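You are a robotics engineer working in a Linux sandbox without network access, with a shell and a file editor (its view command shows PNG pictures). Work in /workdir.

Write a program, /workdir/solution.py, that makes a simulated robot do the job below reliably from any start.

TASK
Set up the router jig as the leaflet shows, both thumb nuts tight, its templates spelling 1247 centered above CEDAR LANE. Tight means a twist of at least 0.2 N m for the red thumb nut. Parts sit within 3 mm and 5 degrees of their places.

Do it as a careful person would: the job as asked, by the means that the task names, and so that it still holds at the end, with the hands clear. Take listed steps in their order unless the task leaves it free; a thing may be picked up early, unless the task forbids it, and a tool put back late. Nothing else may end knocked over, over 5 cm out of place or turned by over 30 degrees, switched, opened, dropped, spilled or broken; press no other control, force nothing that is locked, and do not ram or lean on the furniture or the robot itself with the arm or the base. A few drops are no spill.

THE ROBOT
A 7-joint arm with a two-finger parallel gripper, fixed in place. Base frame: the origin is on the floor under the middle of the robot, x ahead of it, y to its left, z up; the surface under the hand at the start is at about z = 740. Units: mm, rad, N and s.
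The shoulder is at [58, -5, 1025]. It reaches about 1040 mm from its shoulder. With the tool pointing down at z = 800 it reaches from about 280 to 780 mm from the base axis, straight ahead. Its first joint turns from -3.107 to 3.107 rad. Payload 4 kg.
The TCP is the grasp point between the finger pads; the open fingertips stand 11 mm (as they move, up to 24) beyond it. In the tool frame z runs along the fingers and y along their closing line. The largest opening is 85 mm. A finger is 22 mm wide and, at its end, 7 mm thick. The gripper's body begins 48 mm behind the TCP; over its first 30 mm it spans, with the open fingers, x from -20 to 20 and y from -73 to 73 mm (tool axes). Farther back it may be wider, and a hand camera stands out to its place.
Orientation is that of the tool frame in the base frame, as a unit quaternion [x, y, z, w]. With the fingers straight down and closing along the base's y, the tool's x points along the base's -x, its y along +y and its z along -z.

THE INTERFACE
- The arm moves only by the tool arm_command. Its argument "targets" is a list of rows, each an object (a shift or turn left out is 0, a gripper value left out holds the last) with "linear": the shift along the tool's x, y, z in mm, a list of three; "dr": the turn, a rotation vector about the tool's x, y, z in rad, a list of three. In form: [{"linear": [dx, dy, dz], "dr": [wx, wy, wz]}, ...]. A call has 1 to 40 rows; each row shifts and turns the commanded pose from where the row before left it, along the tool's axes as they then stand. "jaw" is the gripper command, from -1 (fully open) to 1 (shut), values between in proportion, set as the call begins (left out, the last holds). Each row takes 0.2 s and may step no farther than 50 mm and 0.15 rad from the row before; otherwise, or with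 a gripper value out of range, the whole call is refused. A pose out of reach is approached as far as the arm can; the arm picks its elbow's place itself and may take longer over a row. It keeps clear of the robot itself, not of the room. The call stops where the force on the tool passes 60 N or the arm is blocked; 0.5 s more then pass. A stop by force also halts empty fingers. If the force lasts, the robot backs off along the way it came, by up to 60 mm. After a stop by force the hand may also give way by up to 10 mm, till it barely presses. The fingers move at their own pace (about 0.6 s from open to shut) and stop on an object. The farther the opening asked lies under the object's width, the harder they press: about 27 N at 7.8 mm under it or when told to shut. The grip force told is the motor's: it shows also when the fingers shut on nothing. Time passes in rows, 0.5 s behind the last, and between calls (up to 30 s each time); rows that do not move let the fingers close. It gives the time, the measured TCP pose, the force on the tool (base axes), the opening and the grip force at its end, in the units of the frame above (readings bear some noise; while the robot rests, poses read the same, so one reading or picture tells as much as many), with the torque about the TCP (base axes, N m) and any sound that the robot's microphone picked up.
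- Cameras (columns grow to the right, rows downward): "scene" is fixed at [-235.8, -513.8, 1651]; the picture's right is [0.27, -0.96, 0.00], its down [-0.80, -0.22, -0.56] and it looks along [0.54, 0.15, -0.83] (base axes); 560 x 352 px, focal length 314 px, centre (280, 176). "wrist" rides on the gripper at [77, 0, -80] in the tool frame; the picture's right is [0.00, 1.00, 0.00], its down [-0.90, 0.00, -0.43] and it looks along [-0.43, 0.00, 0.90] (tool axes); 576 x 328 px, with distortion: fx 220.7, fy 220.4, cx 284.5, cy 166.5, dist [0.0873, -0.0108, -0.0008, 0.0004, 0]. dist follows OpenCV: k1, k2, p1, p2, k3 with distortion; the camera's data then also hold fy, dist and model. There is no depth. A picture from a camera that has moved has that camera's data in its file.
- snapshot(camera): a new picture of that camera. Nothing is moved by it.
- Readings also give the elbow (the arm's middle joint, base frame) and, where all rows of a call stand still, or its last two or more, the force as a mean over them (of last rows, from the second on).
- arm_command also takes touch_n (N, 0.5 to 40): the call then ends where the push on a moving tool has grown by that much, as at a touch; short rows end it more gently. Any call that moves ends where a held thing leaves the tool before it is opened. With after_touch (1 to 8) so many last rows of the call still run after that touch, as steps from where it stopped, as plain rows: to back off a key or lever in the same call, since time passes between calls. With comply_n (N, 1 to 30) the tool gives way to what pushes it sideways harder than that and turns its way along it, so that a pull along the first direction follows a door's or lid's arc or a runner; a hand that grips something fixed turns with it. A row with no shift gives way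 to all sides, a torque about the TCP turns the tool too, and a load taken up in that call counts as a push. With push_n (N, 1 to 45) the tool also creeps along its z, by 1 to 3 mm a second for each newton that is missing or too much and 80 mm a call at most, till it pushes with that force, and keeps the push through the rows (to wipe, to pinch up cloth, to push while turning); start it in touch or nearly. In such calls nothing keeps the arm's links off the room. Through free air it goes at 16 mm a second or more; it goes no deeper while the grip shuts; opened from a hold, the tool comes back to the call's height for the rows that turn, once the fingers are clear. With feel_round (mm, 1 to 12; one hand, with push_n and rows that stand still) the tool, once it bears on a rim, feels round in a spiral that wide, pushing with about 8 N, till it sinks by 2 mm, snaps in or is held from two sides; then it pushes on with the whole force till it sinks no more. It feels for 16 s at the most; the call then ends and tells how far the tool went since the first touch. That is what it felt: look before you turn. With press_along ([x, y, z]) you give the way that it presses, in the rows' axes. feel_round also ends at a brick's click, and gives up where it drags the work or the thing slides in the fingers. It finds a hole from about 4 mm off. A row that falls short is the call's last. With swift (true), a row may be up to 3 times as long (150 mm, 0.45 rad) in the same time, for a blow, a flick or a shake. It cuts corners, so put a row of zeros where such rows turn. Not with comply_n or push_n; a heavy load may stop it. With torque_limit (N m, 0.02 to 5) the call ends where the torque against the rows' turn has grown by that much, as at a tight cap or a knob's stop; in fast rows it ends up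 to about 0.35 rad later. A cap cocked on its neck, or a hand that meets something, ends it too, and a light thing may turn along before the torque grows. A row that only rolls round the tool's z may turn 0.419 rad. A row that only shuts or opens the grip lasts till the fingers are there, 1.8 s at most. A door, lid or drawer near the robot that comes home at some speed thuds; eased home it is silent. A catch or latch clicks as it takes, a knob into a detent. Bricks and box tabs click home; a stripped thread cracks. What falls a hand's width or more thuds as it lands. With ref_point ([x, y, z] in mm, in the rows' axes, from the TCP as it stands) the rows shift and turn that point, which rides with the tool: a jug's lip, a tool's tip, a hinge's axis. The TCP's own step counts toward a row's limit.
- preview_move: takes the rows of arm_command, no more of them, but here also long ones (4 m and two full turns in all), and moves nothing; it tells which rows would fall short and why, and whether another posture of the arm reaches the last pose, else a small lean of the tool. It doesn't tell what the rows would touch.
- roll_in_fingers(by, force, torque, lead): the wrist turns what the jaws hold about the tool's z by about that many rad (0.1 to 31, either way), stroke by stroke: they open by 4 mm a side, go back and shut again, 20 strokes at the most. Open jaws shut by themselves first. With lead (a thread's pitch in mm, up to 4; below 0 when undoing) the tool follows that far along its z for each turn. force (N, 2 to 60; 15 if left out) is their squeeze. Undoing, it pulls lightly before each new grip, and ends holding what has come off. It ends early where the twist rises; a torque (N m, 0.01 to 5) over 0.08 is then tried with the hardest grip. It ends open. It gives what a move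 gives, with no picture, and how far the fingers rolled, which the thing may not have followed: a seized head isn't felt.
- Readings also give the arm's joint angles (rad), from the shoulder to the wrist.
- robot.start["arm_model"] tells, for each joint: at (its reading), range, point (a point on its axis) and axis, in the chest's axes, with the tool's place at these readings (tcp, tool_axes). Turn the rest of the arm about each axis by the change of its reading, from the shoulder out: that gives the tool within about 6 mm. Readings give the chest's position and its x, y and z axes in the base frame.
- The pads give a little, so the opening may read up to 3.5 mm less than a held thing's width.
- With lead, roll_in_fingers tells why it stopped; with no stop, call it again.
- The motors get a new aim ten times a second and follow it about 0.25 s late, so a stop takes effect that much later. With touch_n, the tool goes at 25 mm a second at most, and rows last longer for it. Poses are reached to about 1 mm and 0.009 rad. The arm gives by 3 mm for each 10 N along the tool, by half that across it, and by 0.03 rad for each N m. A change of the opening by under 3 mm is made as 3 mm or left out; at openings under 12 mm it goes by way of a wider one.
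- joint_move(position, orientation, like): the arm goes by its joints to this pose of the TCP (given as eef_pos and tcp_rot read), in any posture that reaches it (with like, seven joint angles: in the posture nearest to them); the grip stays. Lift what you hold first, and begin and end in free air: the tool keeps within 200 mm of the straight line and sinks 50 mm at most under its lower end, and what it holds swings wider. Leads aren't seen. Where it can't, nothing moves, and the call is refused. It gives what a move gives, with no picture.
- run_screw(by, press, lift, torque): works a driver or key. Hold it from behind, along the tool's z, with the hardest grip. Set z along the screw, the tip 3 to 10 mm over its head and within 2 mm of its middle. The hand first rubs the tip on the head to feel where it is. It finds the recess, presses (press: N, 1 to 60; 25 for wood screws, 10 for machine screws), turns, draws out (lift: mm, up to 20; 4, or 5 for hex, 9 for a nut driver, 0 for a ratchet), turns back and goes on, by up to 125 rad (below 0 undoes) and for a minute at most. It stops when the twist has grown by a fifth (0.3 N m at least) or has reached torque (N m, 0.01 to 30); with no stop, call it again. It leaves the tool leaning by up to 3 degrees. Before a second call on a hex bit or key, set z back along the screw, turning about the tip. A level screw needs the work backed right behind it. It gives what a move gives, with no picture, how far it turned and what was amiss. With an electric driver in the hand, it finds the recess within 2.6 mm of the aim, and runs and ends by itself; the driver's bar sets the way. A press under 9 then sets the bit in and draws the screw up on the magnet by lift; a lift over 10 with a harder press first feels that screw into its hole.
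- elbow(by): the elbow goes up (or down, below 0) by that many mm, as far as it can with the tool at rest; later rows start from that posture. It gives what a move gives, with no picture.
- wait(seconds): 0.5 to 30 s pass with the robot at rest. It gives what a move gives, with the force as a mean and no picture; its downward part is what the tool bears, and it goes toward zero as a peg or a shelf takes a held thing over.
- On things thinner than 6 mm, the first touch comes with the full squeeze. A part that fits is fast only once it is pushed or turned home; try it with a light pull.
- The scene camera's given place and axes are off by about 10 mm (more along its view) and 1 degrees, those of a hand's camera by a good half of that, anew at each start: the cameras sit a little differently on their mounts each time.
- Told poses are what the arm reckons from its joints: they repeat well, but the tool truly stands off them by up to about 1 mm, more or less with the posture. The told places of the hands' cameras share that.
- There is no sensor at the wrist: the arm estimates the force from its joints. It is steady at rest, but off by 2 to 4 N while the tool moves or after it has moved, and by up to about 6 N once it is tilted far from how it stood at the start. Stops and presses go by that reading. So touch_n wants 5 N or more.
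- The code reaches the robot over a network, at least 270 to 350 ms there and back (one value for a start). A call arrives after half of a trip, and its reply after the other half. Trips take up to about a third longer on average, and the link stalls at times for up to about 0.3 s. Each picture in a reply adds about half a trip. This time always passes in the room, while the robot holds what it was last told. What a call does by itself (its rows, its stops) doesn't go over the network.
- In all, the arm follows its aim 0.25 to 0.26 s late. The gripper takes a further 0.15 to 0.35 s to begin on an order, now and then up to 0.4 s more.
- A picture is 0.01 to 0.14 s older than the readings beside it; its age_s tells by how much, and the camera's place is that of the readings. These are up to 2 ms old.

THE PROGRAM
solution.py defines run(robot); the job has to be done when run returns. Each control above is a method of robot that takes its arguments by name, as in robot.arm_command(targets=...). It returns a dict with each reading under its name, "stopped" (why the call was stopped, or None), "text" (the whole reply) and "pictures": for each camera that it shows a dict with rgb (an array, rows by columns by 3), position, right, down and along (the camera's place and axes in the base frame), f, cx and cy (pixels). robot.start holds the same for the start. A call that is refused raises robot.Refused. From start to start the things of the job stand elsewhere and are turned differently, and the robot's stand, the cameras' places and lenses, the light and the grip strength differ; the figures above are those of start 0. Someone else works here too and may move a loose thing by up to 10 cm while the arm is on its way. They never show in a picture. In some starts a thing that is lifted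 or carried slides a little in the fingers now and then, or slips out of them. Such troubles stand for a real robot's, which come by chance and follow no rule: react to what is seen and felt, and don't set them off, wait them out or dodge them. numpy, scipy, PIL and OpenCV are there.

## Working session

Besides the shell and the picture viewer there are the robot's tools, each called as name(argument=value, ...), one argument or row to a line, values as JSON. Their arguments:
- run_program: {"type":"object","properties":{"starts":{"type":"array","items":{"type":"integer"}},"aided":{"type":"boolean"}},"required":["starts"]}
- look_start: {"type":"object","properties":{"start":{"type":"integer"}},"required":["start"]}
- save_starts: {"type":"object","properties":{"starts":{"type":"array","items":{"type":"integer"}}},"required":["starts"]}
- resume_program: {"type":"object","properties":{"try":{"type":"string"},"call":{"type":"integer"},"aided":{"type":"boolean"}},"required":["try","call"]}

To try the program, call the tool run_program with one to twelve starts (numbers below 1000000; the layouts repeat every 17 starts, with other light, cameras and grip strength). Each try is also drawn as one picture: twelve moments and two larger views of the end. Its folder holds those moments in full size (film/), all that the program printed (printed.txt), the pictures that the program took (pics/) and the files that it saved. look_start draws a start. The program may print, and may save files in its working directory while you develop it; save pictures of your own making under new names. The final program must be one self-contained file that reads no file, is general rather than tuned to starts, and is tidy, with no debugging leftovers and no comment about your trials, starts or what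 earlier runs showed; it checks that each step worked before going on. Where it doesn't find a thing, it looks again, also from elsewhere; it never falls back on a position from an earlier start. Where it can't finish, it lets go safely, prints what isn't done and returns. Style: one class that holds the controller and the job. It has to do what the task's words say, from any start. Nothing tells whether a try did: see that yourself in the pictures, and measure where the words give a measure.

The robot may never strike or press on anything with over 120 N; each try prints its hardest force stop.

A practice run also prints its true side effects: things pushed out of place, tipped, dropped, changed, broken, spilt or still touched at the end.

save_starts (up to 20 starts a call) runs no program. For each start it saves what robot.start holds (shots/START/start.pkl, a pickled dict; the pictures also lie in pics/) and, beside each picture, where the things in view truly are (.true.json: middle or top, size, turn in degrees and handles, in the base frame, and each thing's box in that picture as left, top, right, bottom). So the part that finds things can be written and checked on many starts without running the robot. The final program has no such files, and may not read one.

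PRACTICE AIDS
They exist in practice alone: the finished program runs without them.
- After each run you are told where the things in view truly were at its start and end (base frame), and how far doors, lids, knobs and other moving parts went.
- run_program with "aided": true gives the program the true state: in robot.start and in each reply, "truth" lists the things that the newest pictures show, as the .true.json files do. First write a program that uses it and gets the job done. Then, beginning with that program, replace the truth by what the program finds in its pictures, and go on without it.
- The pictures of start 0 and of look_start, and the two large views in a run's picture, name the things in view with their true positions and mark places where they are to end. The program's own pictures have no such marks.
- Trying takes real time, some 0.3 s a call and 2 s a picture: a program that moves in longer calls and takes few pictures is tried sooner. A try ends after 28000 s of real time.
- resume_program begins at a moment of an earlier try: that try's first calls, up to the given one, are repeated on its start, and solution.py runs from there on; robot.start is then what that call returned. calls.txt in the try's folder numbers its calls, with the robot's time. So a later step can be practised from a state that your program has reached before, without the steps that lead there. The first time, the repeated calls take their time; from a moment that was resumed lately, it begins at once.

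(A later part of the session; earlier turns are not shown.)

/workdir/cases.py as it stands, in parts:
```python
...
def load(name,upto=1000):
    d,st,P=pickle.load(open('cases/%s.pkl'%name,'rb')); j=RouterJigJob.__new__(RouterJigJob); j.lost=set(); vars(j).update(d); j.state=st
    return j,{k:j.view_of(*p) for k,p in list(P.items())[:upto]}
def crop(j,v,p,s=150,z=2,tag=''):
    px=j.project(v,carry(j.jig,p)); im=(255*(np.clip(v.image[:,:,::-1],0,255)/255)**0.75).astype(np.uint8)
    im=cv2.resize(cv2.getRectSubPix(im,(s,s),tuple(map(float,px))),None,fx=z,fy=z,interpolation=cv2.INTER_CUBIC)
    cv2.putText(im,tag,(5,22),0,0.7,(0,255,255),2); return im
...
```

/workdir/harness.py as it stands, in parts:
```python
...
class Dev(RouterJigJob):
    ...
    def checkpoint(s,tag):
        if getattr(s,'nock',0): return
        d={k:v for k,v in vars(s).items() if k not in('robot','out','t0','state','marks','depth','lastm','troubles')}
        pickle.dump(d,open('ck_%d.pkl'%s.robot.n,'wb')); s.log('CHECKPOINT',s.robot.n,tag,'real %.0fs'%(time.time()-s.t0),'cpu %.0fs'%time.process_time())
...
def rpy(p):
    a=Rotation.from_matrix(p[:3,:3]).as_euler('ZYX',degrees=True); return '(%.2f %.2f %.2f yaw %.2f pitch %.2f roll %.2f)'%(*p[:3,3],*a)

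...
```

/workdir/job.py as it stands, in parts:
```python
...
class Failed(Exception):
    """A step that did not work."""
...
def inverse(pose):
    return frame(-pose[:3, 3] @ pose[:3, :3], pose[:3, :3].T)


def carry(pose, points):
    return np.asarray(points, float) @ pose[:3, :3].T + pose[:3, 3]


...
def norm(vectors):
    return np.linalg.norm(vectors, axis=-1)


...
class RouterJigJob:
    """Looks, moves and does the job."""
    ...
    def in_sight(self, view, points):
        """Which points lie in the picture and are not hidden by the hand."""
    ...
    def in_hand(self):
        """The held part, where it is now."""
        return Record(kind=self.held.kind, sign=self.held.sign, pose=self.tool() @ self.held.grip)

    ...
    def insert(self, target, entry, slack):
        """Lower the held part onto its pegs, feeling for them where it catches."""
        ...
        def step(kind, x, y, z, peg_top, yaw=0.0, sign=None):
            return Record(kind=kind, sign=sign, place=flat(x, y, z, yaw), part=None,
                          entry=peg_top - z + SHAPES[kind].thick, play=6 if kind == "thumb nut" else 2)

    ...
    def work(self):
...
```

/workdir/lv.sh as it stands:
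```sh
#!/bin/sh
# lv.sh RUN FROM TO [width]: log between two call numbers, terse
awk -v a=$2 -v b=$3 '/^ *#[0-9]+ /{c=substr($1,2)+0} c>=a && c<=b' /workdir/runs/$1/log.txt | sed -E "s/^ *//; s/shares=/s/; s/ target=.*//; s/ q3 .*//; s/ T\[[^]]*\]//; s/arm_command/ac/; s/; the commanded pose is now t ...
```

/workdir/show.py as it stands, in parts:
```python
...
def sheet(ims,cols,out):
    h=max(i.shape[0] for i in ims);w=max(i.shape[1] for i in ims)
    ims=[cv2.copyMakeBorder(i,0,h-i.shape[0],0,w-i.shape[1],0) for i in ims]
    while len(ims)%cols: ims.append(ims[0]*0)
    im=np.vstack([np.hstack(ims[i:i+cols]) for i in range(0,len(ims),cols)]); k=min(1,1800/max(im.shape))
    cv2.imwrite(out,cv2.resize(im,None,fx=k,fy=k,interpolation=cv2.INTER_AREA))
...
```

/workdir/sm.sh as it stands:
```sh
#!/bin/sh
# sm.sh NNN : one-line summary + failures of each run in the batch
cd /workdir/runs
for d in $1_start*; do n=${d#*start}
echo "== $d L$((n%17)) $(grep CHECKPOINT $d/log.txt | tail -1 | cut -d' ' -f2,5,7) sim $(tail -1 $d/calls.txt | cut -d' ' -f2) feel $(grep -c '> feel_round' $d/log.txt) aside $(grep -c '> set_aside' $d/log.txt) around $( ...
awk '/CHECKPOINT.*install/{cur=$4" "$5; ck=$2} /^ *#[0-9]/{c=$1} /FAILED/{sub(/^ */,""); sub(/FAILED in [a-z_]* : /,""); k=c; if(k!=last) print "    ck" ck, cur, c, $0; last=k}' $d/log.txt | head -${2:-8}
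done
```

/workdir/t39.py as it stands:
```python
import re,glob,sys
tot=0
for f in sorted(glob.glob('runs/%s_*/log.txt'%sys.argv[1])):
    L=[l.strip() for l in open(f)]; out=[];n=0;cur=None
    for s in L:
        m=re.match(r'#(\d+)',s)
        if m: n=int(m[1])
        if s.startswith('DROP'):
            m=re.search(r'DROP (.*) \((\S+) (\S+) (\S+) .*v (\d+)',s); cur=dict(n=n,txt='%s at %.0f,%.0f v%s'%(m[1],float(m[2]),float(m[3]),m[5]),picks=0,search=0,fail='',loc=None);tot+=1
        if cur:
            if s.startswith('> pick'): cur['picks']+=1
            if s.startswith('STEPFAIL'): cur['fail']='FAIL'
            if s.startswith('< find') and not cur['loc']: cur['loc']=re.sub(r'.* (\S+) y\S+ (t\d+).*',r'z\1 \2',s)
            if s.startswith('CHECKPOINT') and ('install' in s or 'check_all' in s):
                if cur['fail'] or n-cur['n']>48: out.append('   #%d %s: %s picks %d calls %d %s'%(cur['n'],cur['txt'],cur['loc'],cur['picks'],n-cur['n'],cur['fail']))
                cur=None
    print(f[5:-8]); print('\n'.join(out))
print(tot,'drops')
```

run_program(
  starts=[375,376,377,378,379,380,381,382],
)

```text
start 375: the program ran to its end; ended at 1588 s after 612 calls; force stops 0; side effects: none; picture: runs/029_start375/film.png
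truly, at the start (base frame, mm): router jig bed middle [483.0, 78.0, 775.0], turned -90.0 degrees; narrow pin rail middle [258.0, 82.0, 764.0], turned -90.0 degrees; wide pin rail middle [309.0, 83.0, 764.0], turned -90.0 degrees; narrow pin rail middle [360.0, 83.0, 764.0], turned -90.0 degrees; clamp bar middle [554.0, 541.0, 752.0], turned -177.0 degrees; clamp bar middle [546.0, -288.0, 753.0], turned 178.0 degrees; number one template middle [390.0, 433.0, 753.0], turned -90.0 degrees; number two template middle [406.0, -222.0, 753.0], turned 97.0 degrees; number four template middle [308.0, 373.0, 753.0], turned -90.0 degrees; number seven template middle [504.0, -293.0, 753.0], turned -4.0 degrees; letter c template middle [299.0, -243.0, 753.0], turned -158.0 degrees; letter e template middle [289.0, 537.0, 751.0], turned -66.0 degrees; letter d template middle [475.0, -225.0, 753.0], turned -92.0 degrees; letter a template middle [473.0, 373.0, 753.0], turned -90.0 degrees; letter r template middle [381.0, -347.0, 753.0], turned -57.0 degrees; letter l template middle [308.0, 433.0, 753.0], turned -90.0 degrees
truly, at the end (base frame, mm): router jig bed middle [483.0, 78.0, 775.0], turned -90.0 degrees; narrow pin rail middle [542.0, 78.0, 787.0], turned -90.0 degrees; wide pin rail middle [483.0, 79.0, 787.0], turned -90.0 degrees; narrow pin rail middle [423.0, 78.0, 787.0], turned -90.0 degrees; clamp bar middle [483.0, 283.0, 794.0], turned -91.0 degrees; clamp bar middle [483.0, -126.0, 794.0], turned -90.0 degrees; number one template middle [390.0, 433.0, 753.0], turned -90.0 degrees; number two template middle [414.0, -222.0, 753.0], turned 97.0 degrees; number four template middle [521.0, 60.0, 794.0], turned -90.0 degrees; number seven template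 middle [511.0, -293.0, 753.0], turned -4.0 degrees; letter c template middle [309.0, -241.0, 753.0], turned -163.0 degrees; letter e template middle [289.0, 537.0, 751.0], turned -66.0 degrees; letter d template middle [444.0, 168.0, 794.0], turned -90.0 degrees; letter a template middle [473.0, 373.0, 753.0], turned -90.0 degrees; letter r template middle [444.0, 96.0, 794.0], turned -90.0 degrees; letter l template middle [445.0, 24.0, 794.0], turned -90.0 degrees
The jig is set up: 1247 above CEDAR LANE, both nuts tight.

start 376: the program ran to its end; ended at 1613 s after 623 calls; force stops 0; side effects: none; picture: runs/029_start376/film.png
truly, at the start (base frame, mm): router jig bed middle [397.0, -428.0, 775.0], turned -135.0 degrees; narrow pin rail middle [365.0, -125.0, 763.0], turned 44.0 degrees; wide pin rail middle [273.0, -281.0, 764.0], turned -138.0 degrees; narrow pin rail middle [307.0, -319.0, 764.0], turned -138.0 degrees; clamp bar middle [692.0, -221.0, 753.0], turned 135.0 degrees; clamp bar middle [159.0, -782.0, 753.0], turned -162.0 degrees; number one template middle [582.0, -111.0, 753.0], turned -135.0 degrees; number two template middle [108.0, -562.0, 753.0], turned -131.0 degrees; number four template middle [482.0, -96.0, 753.0], turned -135.0 degrees; number seven template middle [77.0, -687.0, 753.0], turned 60.0 degrees; letter c template middle [7.0, -554.0, 753.0], turned -131.0 degrees; letter e template middle [594.0, 20.0, 752.0], turned -90.0 degrees; letter d template middle [142.0, -631.0, 753.0], turned 129.0 degrees; letter a template middle [598.0, -212.0, 753.0], turned -135.0 degrees; letter r template middle [46.0, -509.0, 753.0], turned -131.0 degrees; letter l template middle [524.0, -53.0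, 753.0], turned -135.0 degrees
truly, at the end (base frame, mm): router jig bed middle [397.0, -428.0, 775.0], turned -135.0 degrees; narrow pin rail middle [355.0, -385.0, 787.0], turned 45.0 degrees; wide pin rail middle [397.0, -428.0, 787.0], turned -135.0 degrees; narrow pin rail middle [439.0, -470.0, 787.0], turned -135.0 degrees; clamp bar middle [542.0, -283.0, 794.0], turned 45.0 degrees; clamp bar middle [252.0, -573.0, 794.0], turned -135.0 degrees; number one template middle [582.0, -111.0, 753.0], turned -135.0 degrees; number two template middle [108.0, -562.0, 753.0], turned -131.0 degrees; number four template middle [294.0, -686.0, 757.0], turned -81.0 degrees; number seven template middle [77.0, -687.0, 753.0], turned 60.0 degrees; letter c template middle [484.0, -286.0, 794.0], turned -136.0 degrees; letter d template middle [434.0, -337.0, 794.0], turned -135.0 degrees; letter a template middle [598.0, -213.0, 753.0], turned -135.0 degrees; letter r template middle [383.0, -387.0, 794.0], turned -136.0 degrees; letter l template middle [332.0, -438.0, 794.0], turned -135.0 degrees; letter a template middle [69.0, -608.0, 753.0], turned -131.0 degrees
STEPFAIL digit 4 it is nowhere to be seen
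The jig is set up: 1247 above CEDAR LANE, both nuts tight.

start 377: the program ran to its end; ended at 1327 s after 495 calls; force stops 0; side effects: none; picture: runs/029_start377/film.png
truly, at the start (base frame, mm): router jig bed middle [397.0, -357.0, 775.0], turned -135.0 degrees; narrow pin rail middle [214.0, -197.0, 764.0], turned -132.0 degrees; wide pin rail middle [252.0, -231.0, 764.0], turned -132.0 degrees; narrow pin rail middle [290.0, -265.0, 764.0], turned -132.0 degrees; clamp bar middle [692.0, -151.0, 753.0], turned 135.0 degrees; clamp bar middle [204.0, -688.0, 752.0], turned 115.0 degrees; number one template middle [582.0, -40.0, 753.0], turned -135.0 degrees; number two template middle [122.0, -500.0, 753.0], turned -135.0 degrees; number four template middle [482.0, -25.0, 753.0], turned -135.0 degrees; number seven template middle [-9.0, -567.0, 753.0], turned -31.0 degrees; letter c template middle [22.0, -484.0, 753.0], turned -135.0 degrees; letter e template middle [589.0, 71.0, 753.0], turned -55.0 degrees; letter d template middle [163.0, -600.0, 753.0], turned 41.0 degrees; letter a template middle [591.0, -149.0, 753.0], turned -67.0 degrees; letter r template middle [64.0, -442.0, 753.0], turned -135.0 degrees; letter l template middle [489.0, 55.0, 752.0], turned 49.0 degrees
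truly, at the end (base frame, mm): router jig bed middle [398.0, -358.0, 775.0], turned -135.0 degrees; narrow pin rail middle [356.0, -315.0, 787.0], turned -135.0 degrees; wide pin rail middle [398.0, -357.0, 787.0], turned -135.0 degrees; narrow pin rail middle [440.0, -400.0, 787.0], turned -135.0 degrees; clamp bar middle [543.0, -213.0, 794.0], turned 45.0 degrees; clamp bar middle [253.0, -503.0, 794.0], turned -135.0 degrees; number one template middle [463.0, -346.0, 794.0], turned -135.0 degrees; number two template middle [122.0, -500.0, 753.0], turned -135.0 degrees; number four template middle [482.0, -25.0, 753.0], turned -135.0 degrees; number seven template middle [386.0, -423.0, 794.0], turned -135.0 degrees; letter c template middle [485.0, -216.0, 794.0], turned -135.0 degrees; letter e template middle [589.0, 71.0, 753.0], turned -55.0 degrees; letter d template middle [163.0, -600.0, 753.0], turned 41.0 degrees; letter a template middle [591.0, -149.0, 753.0], turned -67.0 degrees; letter r template middle [383.0, -317.0, 794.0], turned -135.0 degrees; letter l template middle [332.0, -368.0, 794.0], turned -135.0 degrees
The jig is set up: 1247 above CEDAR LANE, both nuts tight.

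start 378: the program ran to its end; ended at 1407 s after 543 calls; force stops 0; side effects: none; picture: runs/029_start378/film.png
truly, at the start (base frame, mm): router jig bed middle [483.0, 78.0, 775.0], turned -90.0 degrees; narrow pin rail middle [258.0, 64.0, 764.0], turned -91.0 degrees; wide pin rail middle [309.0, 64.0, 764.0], turned -91.0 degrees; narrow pin rail middle [360.0, 63.0, 764.0], turned -91.0 degrees; clamp bar middle [550.0, 499.0, 753.0], turned 172.0 degrees; clamp bar middle [546.0, -277.0, 753.0], turned -180.0 degrees; number one template middle [390.0, 433.0, 753.0], turned -90.0 degrees; number two template middle [358.0, -208.0, 753.0], turned 171.0 degrees; number four template middle [308.0, 373.0, 753.0], turned -90.0 degrees; number seven template middle [390.0, -337.0, 753.0], turned -90.0 degrees; letter c template middle [287.0, -258.0, 753.0], turned -116.0 degrees; letter e template middle [260.0, 490.0, 753.0], turned -75.0 degrees; letter d template middle [471.0, -286.0, 753.0], turned -74.0 degrees; letter a template middle [520.0, 342.0, 753.0], turned -100.0 degrees; letter r template middle [462.0, -210.0, 753.0], turned 33.0 degrees; letter l template middle [308.0, 433.0, 753.0], turned -90.0 degrees
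truly, at the end (base frame, mm): router jig bed middle [483.0, 78.0, 775.0], turned -90.0 degrees; narrow pin rail middle [423.0, 78.0, 787.0], turned -90.0 degrees; wide pin rail middle [482.0, 79.0, 787.0], turned -90.0 degrees; narrow pin rail middle [543.0, 79.0, 787.0], turned -90.0 degrees; clamp bar middle [483.0, 284.0, 794.0], turned 90.0 degrees; clamp bar middle [483.0, -126.0, 794.0], turned -90.0 degrees; number one template middle [390.0, 433.0, 753.0], turned -90.0 degrees; number two template middle [358.0, -208.0, 753.0], turned 171.0 degrees; number four template middle [521.0, 61.0, 794.0], turned -90.0 degrees; number seven template middle [390.0, -337.0, 753.0], turned -90.0 degrees; letter c template middle [287.0, -258.0, 753.0], turned -116.0 degrees; letter e template middle [444.0, 204.0, 794.0], turned -90.0 degrees; letter d template middle [444.0, 168.0, 794.0], turned -90.0 degrees; letter a template middle [444.0, 132.0, 794.0], turned -90.0 degrees; letter r template middle [462.0, -210.0, 753.0], turned 33.0 degrees; letter l template middle [308.0, 433.0, 753.0], turned -90.0 degrees
The jig is set up: 1247 above CEDAR LANE, both nuts tight.

start 379: the program ran to its end; ended at 1232 s after 512 calls; force stops 0; side effects: none; picture: runs/029_start379/film.png
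truly, at the start (base frame, mm): router jig bed middle [361.0, -392.0, 775.0], turned -135.0 degrees; narrow pin rail middle [194.0, -239.0, 764.0], turned -134.0 degrees; wide pin rail middle [231.0, -275.0, 764.0], turned -134.0 degrees; narrow pin rail middle [268.0, -310.0, 764.0], turned -134.0 degrees; clamp bar middle [657.0, -186.0, 753.0], turned 135.0 degrees; clamp bar middle [132.0, -753.0, 753.0], turned 44.0 degrees; number one template middle [547.0, -76.0, 753.0], turned -135.0 degrees; number two template middle [190.0, -653.0, 753.0], turned 7.0 degrees; number four template middle [446.0, -60.0, 753.0], turned -135.0 degrees; number seven template middle [28.0, -672.0, 753.0], turned -28.0 degrees; letter c template middle [-13.0, -520.0, 753.0], turned -135.0 degrees; letter e template middle [530.0, 43.0, 753.0], turned 93.0 degrees; letter d template middle [146.0, -594.0, 753.0], turned -135.0 degrees; letter a template middle [552.0, -174.0, 753.0], turned -74.0 degrees; letter r template middle [29.0, -477.0, 753.0], turned -135.0 degrees; letter l template middle [468.0, 0.0, 753.0], turned 42.0 degrees
truly, at the end (base frame, mm): router jig bed middle [361.0, -392.0, 775.0], turned -135.0 degrees; narrow pin rail middle [319.0, -350.0, 787.0], turned -135.0 degrees; wide pin rail middle [361.0, -392.0, 787.0], turned -135.0 degrees; narrow pin rail middle [404.0, -435.0, 787.0], turned -135.0 degrees; clamp bar middle [507.0, -247.0, 794.0], turned 45.0 degrees; clamp bar middle [216.0, -537.0, 794.0], turned 45.0 degrees; number one template middle [547.0, -76.0, 753.0], turned -135.0 degrees; number two template middle [401.0, -407.0, 794.0], turned -135.0 degrees; number four template middle [376.0, -432.0, 794.0], turned -135.0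 degrees; number seven template middle [28.0, -672.0, 753.0], turned -28.0 degrees; letter c template middle [-13.0, -520.0, 753.0], turned -135.0 degrees; letter e template middle [530.0, 43.0, 753.0], turned 93.0 degrees; letter d template middle [146.0, -594.0, 753.0], turned -135.0 degrees; letter a template middle [372.0, -327.0, 794.0], turned -135.0 degrees; letter r template middle [29.0, -477.0, 753.0], turned -135.0 degrees; letter l template middle [296.0, -404.0, 794.0], turned -135.0 degrees
The jig is set up: 1247 above CEDAR LANE, both nuts tight.

start 380: the program ran to its end; ended at 1596 s after 666 calls; force stops 0; side effects: none; picture: runs/029_start380/film.png
truly, at the start (base frame, mm): router jig bed middle [413.0, -365.0, 775.0], turned -135.0 degrees; narrow pin rail middle [213.0, -198.0, 764.0], turned -136.0 degrees; wide pin rail middle [248.0, -234.0, 764.0], turned -136.0 degrees; narrow pin rail middle [284.0, -271.0, 764.0], turned -136.0 degrees; clamp bar middle [755.0, -112.0, 753.0], turned -74.0 degrees; clamp bar middle [190.0, -653.0, 753.0], turned 135.0 degrees; number one template middle [582.0, -40.0, 753.0], turned -135.0 degrees; number two template middle [122.0, -500.0, 753.0], turned -135.0 degrees; number four template middle [432.0, -32.0, 751.0], turned 40.0 degrees; number seven template middle [0.0, -561.0, 753.0], turned -126.0 degrees; letter c template middle [22.0, -484.0, 753.0], turned -135.0 degrees; letter e template middle [561.0, 107.0, 753.0], turned 131.0 degrees; letter d template middle [50.0, -620.0, 753.0], turned 148.0 degrees; letter a template middle [598.0, -142.0, 753.0], turned -135.0 degrees; letter r template middle [64.0, -442.0, 753.0], turned -135.0 degrees;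 letter l template middle [482.0, 18.0, 753.0], turned 175.0 degrees
truly, at the end (base frame, mm): router jig bed middle [413.0, -365.0, 775.0], turned -135.0 degrees; narrow pin rail middle [370.0, -323.0, 787.0], turned -135.0 degrees; wide pin rail middle [413.0, -366.0, 787.0], turned -135.0 degrees; narrow pin rail middle [455.0, -407.0, 787.0], turned -135.0 degrees; clamp bar middle [557.0, -219.0, 794.0], turned -135.0 degrees; clamp bar middle [268.0, -510.0, 794.0], turned -135.0 degrees; number one template middle [582.0, -40.0, 753.0], turned -135.0 degrees; number two template middle [453.0, -379.0, 794.0], turned -135.0 degrees; number four template middle [427.0, -405.0, 794.0], turned -135.0 degrees; number seven template middle [401.0, -430.0, 794.0], turned -135.0 degrees; letter c template middle [22.0, -484.0, 753.0], turned -135.0 degrees; letter e template middle [561.0, 107.0, 753.0], turned 131.0 degrees; letter d template middle [50.0, -620.0, 753.0], turned 148.0 degrees; letter a template middle [598.0, -141.0, 753.0], turned -135.0 degrees; letter r template middle [398.0, -326.0, 794.0], turned -135.0 degrees; letter l template middle [482.0, 18.0, 753.0], turned 175.0 degrees
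The jig is set up: 1247 above CEDAR LANE, both nuts tight.

start 381: the program ran to its end; ended at 1273 s after 533 calls; force stops 0; side effects: none; picture: runs/029_start381/film.png
truly, at the start (base frame, mm): router jig bed middle [397.0, -428.0, 775.0], turned -135.0 degrees; narrow pin rail middle [235.0, -247.0, 764.0], turned -137.0 degrees; wide pin rail middle [269.0, -285.0, 764.0], turned -137.0 degrees; narrow pin rail middle [304.0, -323.0, 764.0], turned -137.0 degrees; clamp bar middle [731.0, -240.0, 752.0], turned -172.0 degrees; clamp bar middle [194.0, -713.0, 753.0], turned 139.0 degrees; number one template middle [592.0, -87.0, 753.0], turned -90.0 degrees; number two template middle [116.0, -565.0, 753.0], turned -131.0 degrees; number four template middle [482.0, -96.0, 753.0], turned -135.0 degrees; number seven template middle [40.0, -686.0, 753.0], turned 139.0 degrees; letter c template middle [15.0, -556.0, 753.0], turned -131.0 degrees; letter e template middle [612.0, 4.0, 751.0], turned 170.0 degrees; letter d template middle [179.0, -620.0, 753.0], turned -131.0 degrees; letter a template middle [598.0, -212.0, 753.0], turned -135.0 degrees; letter r template middle [55.0, -511.0, 753.0], turned -131.0 degrees; letter l template middle [524.0, -53.0, 753.0], turned -135.0 degrees
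truly, at the end (base frame, mm): router jig bed middle [397.0, -428.0, 775.0], turned -135.0 degrees; narrow pin rail middle [354.0, -385.0, 787.0], turned -135.0 degrees; wide pin rail middle [396.0, -428.0, 787.0], turned -135.0 degrees; narrow pin rail middle [439.0, -470.0, 787.0], turned -135.0 degrees; clamp bar middle [542.0, -283.0, 794.0], turned -135.0 degrees; clamp bar middle [252.0, -573.0, 794.0], turned -135.0 degrees; number one template middle [592.0, -87.0, 753.0], turned -90.0 degrees; number two template middle [436.0, -442.0, 794.0], turned -135.0 degrees; number four template middle [411.0, -468.0, 794.0], turned -135.0 degrees; number seven template middle [40.0, -686.0, 753.0], turned 139.0 degrees; letter c template middle [15.0, -556.0, 753.0], turned -131.0 degrees; letter e template middle [458.0, -311.0, 794.0], turned -135.0 degrees; letter d template middle [179.0, -619.0, 753.0], turned -132.0 degrees; letter a template middle [598.0, -212.0, 753.0], turned -135.0 degrees; letter r template middle [55.0, -511.0, 753.0], turned -131.0 degrees; letter l template middle [331.0, -439.0, 794.0], turned -135.0 degrees
The jig is set up: 1247 above CEDAR LANE, both nuts tight.

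start 382: the program ran to its end; ended at 948 s after 240 calls; force stops 0; side effects: none; picture: runs/029_start382/film.png
truly, at the start (base frame, mm): router jig bed middle [432.0, -322.0, 775.0], turned -135.0 degrees; narrow pin rail middle [259.0, -172.0, 764.0], turned -136.0 degrees; wide pin rail middle [295.0, -209.0, 764.0], turned -136.0 degrees; narrow pin rail middle [330.0, -246.0, 764.0], turned -136.0 degrees; clamp bar middle [785.0, -89.0, 753.0], turned -55.0 degrees; clamp bar middle [240.0, -632.0, 753.0], turned 136.0 degrees; number one template middle [617.0, -5.0, 753.0], turned -135.0 degrees; number two template middle [170.0, -480.0, 753.0], turned -134.0 degrees; number four template middle [501.0, 14.0, 753.0], turned 124.0 degrees; number seven template middle [86.0, -566.0, 753.0], turned -134.0 degrees; letter c template middle [69.0, -466.0, 753.0], turned -134.0 degrees; letter e template middle [590.0, 167.0, 750.0], turned -158.0 degrees; letter d template middle [214.0, -581.0, 753.0], turned -59.0 degrees; letter a template middle [634.0, -106.0, 753.0], turned -135.0 degrees; letter r template middle [73.0, -386.0, 751.0], turned -37.0 degrees; letter l template middle [574.0, 79.0, 753.0], turned -170.0 degrees
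truly, at the end (base frame, mm): router jig bed middle [432.0, -322.0, 775.0], turned -135.0 degrees; narrow pin rail middle [475.0, -364.0, 787.0], turned -135.0 degrees; wide pin rail middle [432.0, -322.0, 787.0], turned -135.0 degrees; narrow pin rail middle [454.0, -349.0, 786.0], turned -135.0 degrees; clamp bar middle [785.0, -89.0, 753.0], turned -55.0 degrees; clamp bar middle [240.0, -632.0, 753.0], turned 136.0 degrees; number two template middle [170.0, -480.0, 753.0], turned -134.0 degrees; number seven template middle [86.0, -566.0, 753.0], turned -134.0 degrees; letter c template middle [69.0, -466.0, 753.0], turned -134.0 degrees; letter d template middle [214.0, -581.0, 753.0], turned -59.0 degrees; letter a template middle [634.0, -106.0, 753.0], turned -135.0 degrees; letter r template middle [73.0, -386.0, 751.0], turned -37.0 degrees; letter a template middle [128.0, -523.0, 753.0], turned -134.0 degrees; letter e template middle [-7.0, -499.0, 753.0], turned -61.0 degrees; red thumb nut middle [718.0, -21.0, 755.0], turned 45.0 degrees; second template board middle [148.0, -542.0, 744.0], turned -134.0 degrees
STEPFAIL narrow rail None it is nowhere to be seen
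Stopped, as it is nowhere to be seen. Not done: narrow rail, clamp bar, clamp bar, thumb nut, thumb nut, digit 1, digit 2, digit 4, letter E, letter N.
```

```bash
cd /workdir; for d in runs/029_*; do echo $d turn_over $(grep -c "> turn_over" $d/log.txt) drops $(grep -c DROP $d/log.txt) natural $(grep -c "TEXT.*left the tool" $d/log.txt); done; python3 t39.py 029 | cut -c1-100; grep -n -B3 -A3 "TEXT.*left the tool" runs/029_start382/log.txt | cut -c1-170; ./sm.sh 029 6 | cut -c1-170
```

```text
runs/029_start375 turn_over 1 drops 1 natural 0
runs/029_start376 turn_over 1 drops 2 natural 0
runs/029_start377 turn_over 0 drops 1 natural 0
runs/029_start378 turn_over 1 drops 2 natural 0
runs/029_start379 turn_over 0 drops 1 natural 2
runs/029_start380 turn_over 3 drops 3 natural 0
runs/029_start381 turn_over 1 drops 5 natural 0
runs/029_start382 turn_over 0 drops 0 natural 1
029_start375
   #360 letter R at -152,-102 v0: z760.44 t5 picks 4 calls 85 
029_start376
   #212 digit 4 at 294,-4 v0: None picks 0 calls 122 FAIL
   #353 letter C at -332,-0 v0: z781.93 t16 picks 4 calls 87 
029_start377

029_start378
   #192 digit 4 at 4,5 v0: z804.27 t16 picks 1 calls 59 
   #384 letter A at -98,-105 v0: z762.54 t4 picks 4 calls 83 
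029_start379
   #243 digit 2 at 325,10 v0: z769.53 t17 picks 1 calls 52 
029_start380
   #273 digit 4 at -121,-56 v0: z803.09 t13 picks 4 calls 115 
   #407 digit 7 at -251,37 v0: z763.23 t4 picks 4 calls 86 
029_start381
   #207 digit 2 at 272,-7 v0: z762.90 t17 picks 1 calls 55 
   #335 letter E at -196,62 v0: z762.91 t7 picks 4 calls 89 
029_start382

15 drops
151- > insert [(473.56 -364.80 790.18 y44.87 t0.04), 19.00, 2.00]
152-  > line_up [(473.56 -364.80 790.18 y44.87 t0.04), 19.00]
153-     #82 242s arm_command[13]  -> [473.1, -365.0, 852.0] F[-3.2, -0.1, -0.6] T[-0.04, -0.39, -0.1] w0.0 q3 0.03 q7 -1.62 
154:        TEXT stopped in row 11: the held thing left the tool; the commanded pose is now the measured one
155-   FAILED in line_up : a move was stopped: stopped in row 11: the held thing left the tool; the commanded pose is now the measured one
156-  FAILED in insert : a move was stopped: stopped in row 11: the held thing left the tool; the commanded pose is now the measured one
157- CHECKPOINT 82 recover [] real 184s cpu 28s
== 029_start375 L1 605 1119s 90s sim 1587.5 feel 2 aside 17 around 3: The jig is set up: 1247 above CEDAR LANE, both nuts tight.
    ck208 [<digit 4>] #225 a move was stopped: stopped in row 2: the arm was blocked (upper arm on something outside); the commanded pose is now the measured one
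    ck208 [<digit 4>] #226 a move was stopped: stopped in row 2: the arm was blocked (upper arm on something outside); the commanded pose is now the measured one
    ck208 [<digit 4>] #227 a move was stopped: stopped in row 2: the arm was blocked (upper arm on something outside); the commanded pose is now the measured one
    ck208 [<digit 4>] #228 a move was stopped: stopped in row 2: the arm was blocked (upper arm on something outside); the commanded pose is now the measured one
    ck208 [<digit 4>] #229 a move was stopped: stopped in row 2: the arm was blocked (upper arm on something outside); the commanded pose is now the measured one
    ck208 [<digit 4>] #230 a move was stopped: stopped in row 2: the arm was blocked (upper arm on something outside); the commanded pose is now the measured one
== 029_start376 L2 615 1233s 142s sim 1613.0 feel 1 aside 4 around 3: The jig is set up: 1247 above CEDAR LANE, both nuts tight.
    ck191 [<digit 4>] #212 dropped on purpose
    ck191 [<digit 4>] #334 it is nowhere to be seen
    ck334 [<letter C>] #353 dropped on purpose
    ck440 [<letter D>] #458 a move was stopped: stopped in row 38: the arm was blocked (forearm on something outside); the commanded pose is now the measured one
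    ck498 [<letter R>] #517 a move was stopped: stopped in row 8: the arm was blocked (upper arm on something outside); the commanded pose is now the measured one
    ck558 [<letter L>] #574 a move was stopped: the arm fell short
== 029_start377 L3 487 910s 68s sim 1326.6 feel 1 aside 4 around 1: The jig is set up: 1247 above CEDAR LANE, both nuts tight.
    ck168 [<digit 1>] #189 a move was stopped: the arm fell short
    ck235 [<digit 7>] #256 a move was stopped: stopped in row 3: the arm was blocked (upper arm on something outside); the commanded pose is now the measured one
    ck302 [<letter C>] #320 dropped on purpose
    ck432 [<letter L>] #449 a move was stopped: the arm fell short
== 029_start378 L4 536 957s 88s sim 1407.0 feel 0 aside 4 around 3: The jig is set up: 1247 above CEDAR LANE, both nuts tight.
    ck171 [<digit 4>] #192 dropped on purpose
    ck251 [<letter E>] #268 a move was stopped: the arm fell short
    ck301 [<letter D>] #319 a move was stopped: stopped in row 18: the arm was blocked (upper arm on something outside); the commanded pose is now the measured one
    ck360 [<letter A>] #384 dropped on purpose
    ck467 [<letter A>] #484 a move was stopped: the arm fell short
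== 029_start379 L5 507 847s 81s sim 1231.9 feel 0 aside 3 around 3: The jig is set up: 1247 above CEDAR LANE, both nuts tight.
    ck143 [<clamp bar>] #150 it is not seen under the hand
    ck143 [<clamp bar>] #168 it is no longer where it was
    ck203 [<digit 2>] #243 dropped on purpose
    ck295 [<digit 4>] #312 a move was stopped: stopped in row 27: the arm was blocked (forearm on something outside); the commanded pose is now the measured one
    ck355 [<letter A>] #371 a move was stopped: the arm fell short
    ck410 [<letter L>] #422 a move was stopped: stopped in row 9: the held thing left the tool; the commanded pose is now the measured one
== 029_start380 L6 660 1095s 91s sim 1595.6 feel 1 aside 5 around 6: The jig is set up: 1247 above CEDAR LANE, both nuts tight.
    ck188 [<digit 2>] #216 a move was stopped: the arm fell short
    ck251 [<digit 4>] #273 dropped on purpose
    ck388 [<digit 7>] #407 dropped on purpose
    ck493 [<letter R>] #510 a move was stopped: stopped in row 31: the arm was blocked (upper arm on something outside); the commanded pose is now the measured one
    ck550 [<letter E>] #570 dropped on purpose
== 029_start381 L7 528 883s 104s sim 1273.0 feel 0 aside 1 around 6: The jig is set up: 1247 above CEDAR LANE, both nuts tight.
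    ck176 [<digit 2>] #207 dropped on purpose
    ck262 [<digit 4>] #281 dropped on purpose
    ck315 [<letter E>] #335 dropped on purpose
    ck424 [<letter L>] #443 dropped on purpose
    ck476 [<letter E>] #494 dropped on purpose
== 029_start382 L8 240 848s 354s sim 948.2 feel 0 aside 0 around 1: Stopped, as it is nowhere to be seen. Not done: narrow rail, clamp bar, clamp bar, thumb nut, thumb nu
    ck67 [<narrow rail>] #82 a move was stopped: stopped in row 11: the held thing left the tool; the commanded pose is now the measured one
    ck129 [<narrow rail>] #239 it is nowhere to be seen
```

```bash
cd /workdir; python3 cases.py 029_376:212 029_382:82; cat > t43.py <<'E'
from cases import *
from show import sheet
A=[]
for name,pts in [('376_212',[(255,110,-20)]),('382_82',[(-205,35,10),(0,35,10),(205,35,10)])]:
    j,V=load(name); print(name,len(V),rpy(inverse(j.jig)@j.in_hand().pose), carry(inverse(j.jig),(294,-686,757)))
    for p in pts:
        g=np.array(p,float); w=carry(j.jig,g)
        vs=sorted((k2 for k2 in V if j.in_sight(V[k2],w+np.array([(20,20,0),(-20,-20,0),(20,-20,0),(-20,20,0)])).all()),key=lambda k2:norm((j.eye(V[k2])[:3,3]-w)*(1,1,0.7)))[:4]
        A+=[crop(j,V[k2],g,133,3,'%s %d'%(name[:3],k2)) for k2 in (vs+vs+vs)[:4]]
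sheet(A,4,'v/a.png')
E
python3 t43.py; ./lv.sh 029_start382 82 135 170 | grep -v "^#"
```

```text
376_212 59 (293.28 -4.77 151.39 yaw 177.14 pitch -79.90 roll -179.91) [254.16 110.87 -22.06]
382_82 49 (0.35 59.77 56.55 yaw 179.79 pitch 0.01 roll 0.15) [353.85 160.95 -22.4 ]
TEXT stopped in row 11: the held thing left the tool
FAILED in insert : a move was stopped: stopped in row 11: the held thing left the tool
> recover []
> look_around [<narrow rail (473.17 -364.87 835.73 y44.67 t0.16)>]
< find  <narrow rail (258.72 -172.52 766.84 y43.12 t0.56)> 
< locate   (16.21 -227.79 -12.16 yaw 178.74 pitch -0.03 roll -0.00)
< plan  <hold=(0.00 0.00 15.50 y0.00 t180.00) opening=22 depth=8.50 cost=1.32
< fit narrow rail <(259.00 -172.59 767.05 y43.65 t0.01) score=1.00 s[1.  0.  0.5]> 
< fit narrow rail <(474.00 -365.22 814.40 y44.72 t0.34) score=0.91 s[0.91 0.   0.58]> 
< fit narrow rail <(473.94 -365.27 813.94 y44.72 t0.27) score=0.91 s[0.91 0.   0.53]> 
< check_grip   grip (-0.29 -0.20 -15.15 yaw -0.02 pitch 0.06 roll -0.00) in jig (0.13 60.57 34.27 yaw 179.88 pitch 0.00 roll -0.26)
TEXT stopped in row 10: TOUCH
< fit narrow rail <(473.84 -364.33 790.97 y44.89 t0.27) score=1.00 s[1.   0.   0.64]> 
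< check_grip   grip (-0.14 -0.16 -17.96 yaw -0.04 pitch 0.08 roll -0.00) in jig (-0.19 59.71 11.56 yaw -179.89 pitch 0.19 roll -0.07)
< release  <narrow rail (473.49 -364.46 790.74 y44.98 t0.24)> 
< insert  <narrow rail (473.49 -364.46 790.74 y44.98 t0.24)> 
< find  <narrow rail (473.49 -364.46 790.74 y44.98 t0.24)> 
< locate   (-0.57 59.80 11.31 yaw -179.91 pitch -0.03 roll -0.00)
```

View /workdir/v/a.png

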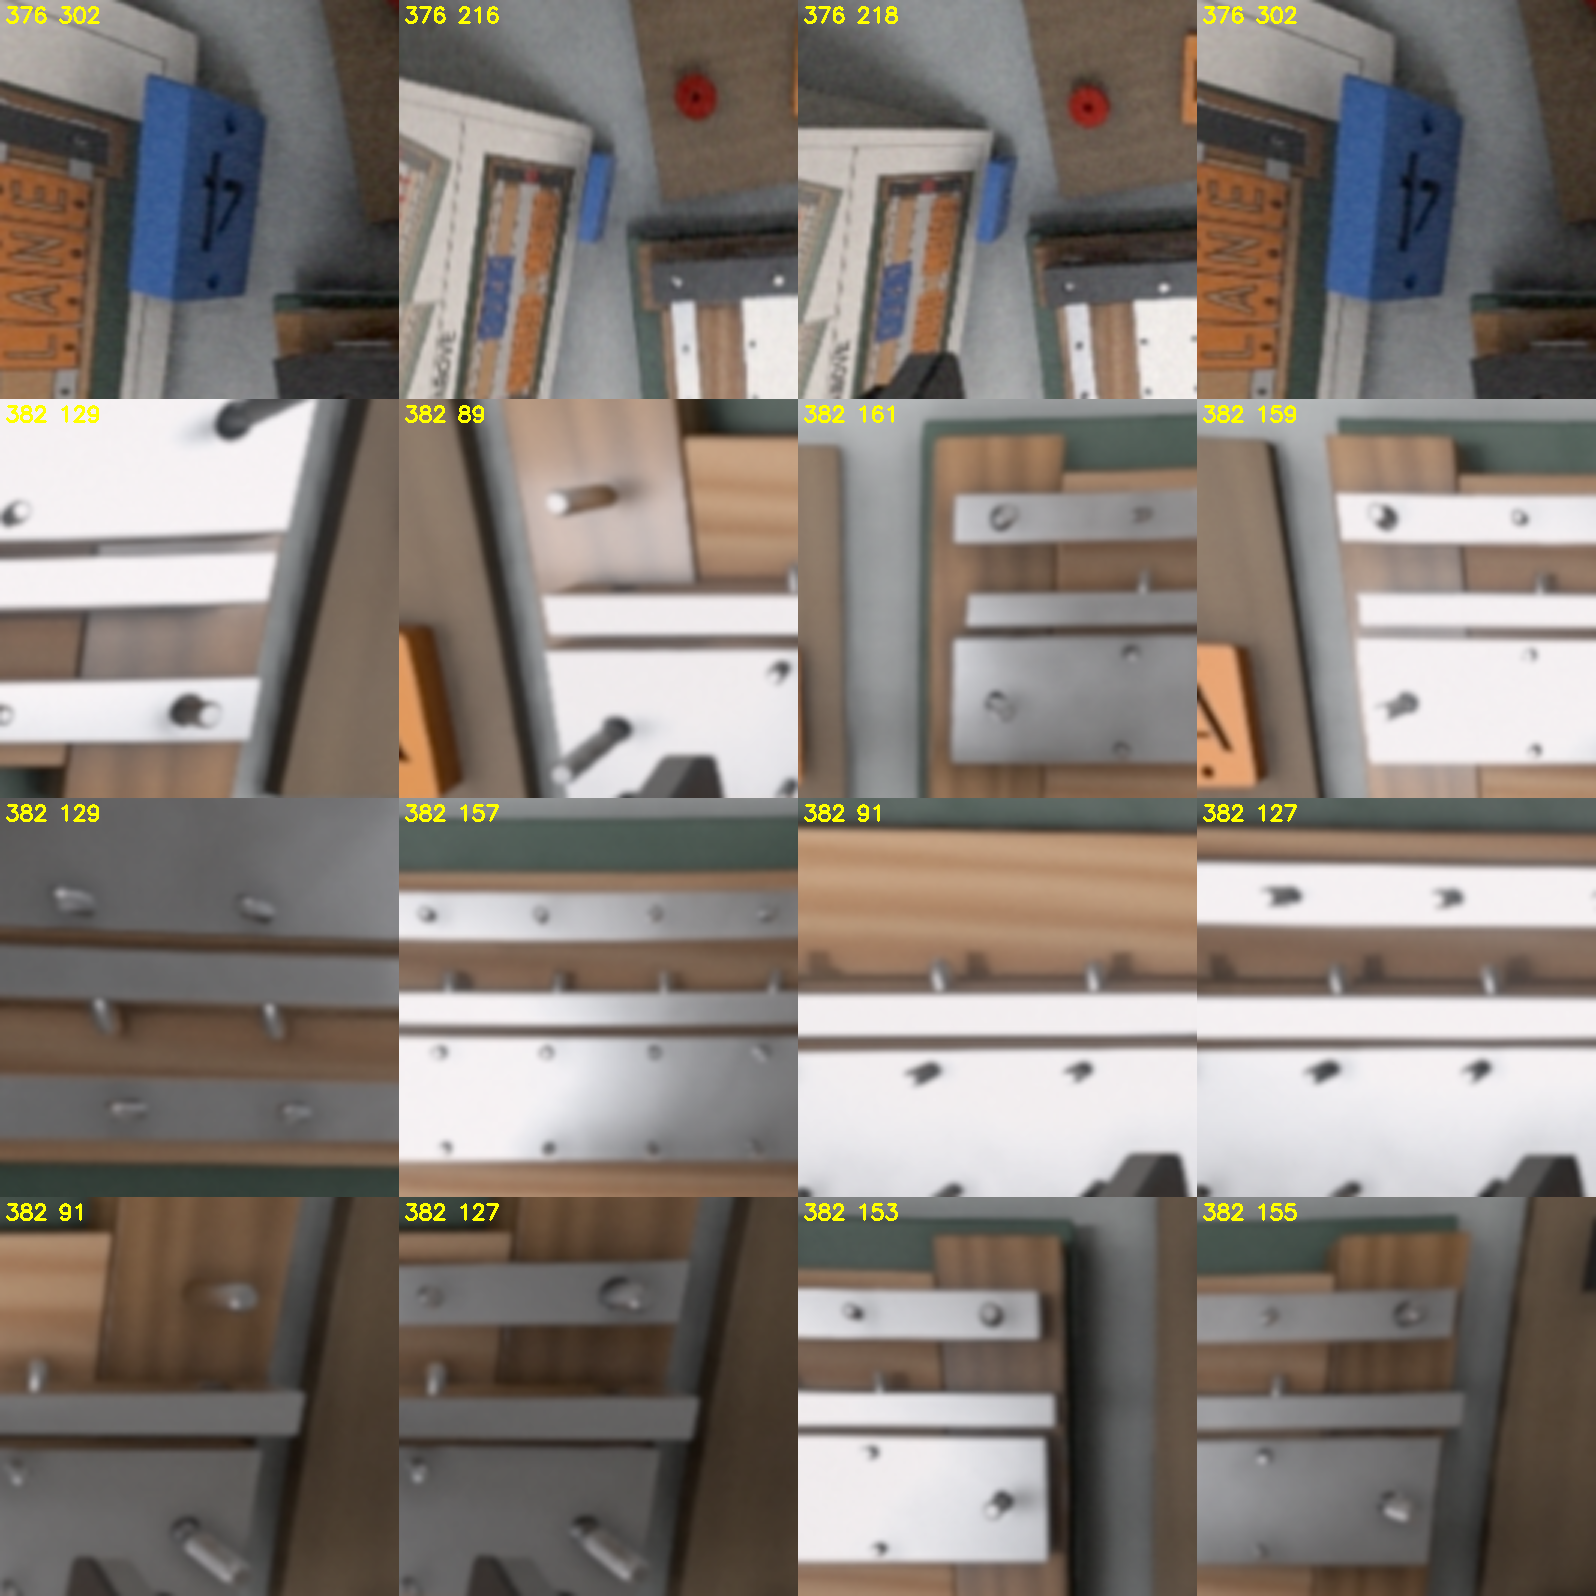

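```bash
cd /workdir; cat > stress3.py <<'E'
"""dev only: lets rails and bars fall on the way, several times each"""
from stress import *
class Strips(Stress):
    other=0; skip=(); times={'wide rail':1,'narrow rail':2,'clamp bar':2}; search=True
    def steps(s): return [x for x in RouterJigJob.steps() if not x.sign and x.kind!='thumb nut']
    def check_all(s,steps): pass
    def install(s,step):
        s.left=s.times[step.kind]; super().install(step)
    def line_up(s,target,entry):
        s.todrop=s.left>0; s.left-=1
        super().line_up(target,entry)
    def look_over(s,*a,**k):
        s.looks=getattr(s,'looks',0)+1
        if s.looks>60: raise Failed('enough')
        return super().look_over(*a,**k)
    def pick(s,*a):
        s.looks=40; return super().pick(*a)
E
cat > solution.py <<'E'
import sys; sys.path.insert(0,'/workdir')
from stress3 import *
def run(robot):
    j=Strips(robot)
    try: j.work()
    except Exception: traceback.print_exc(file=j.out); traceback.print_exc(limit=-2)
    j.checkpoint('end')
E
```

```text
(no output)
```

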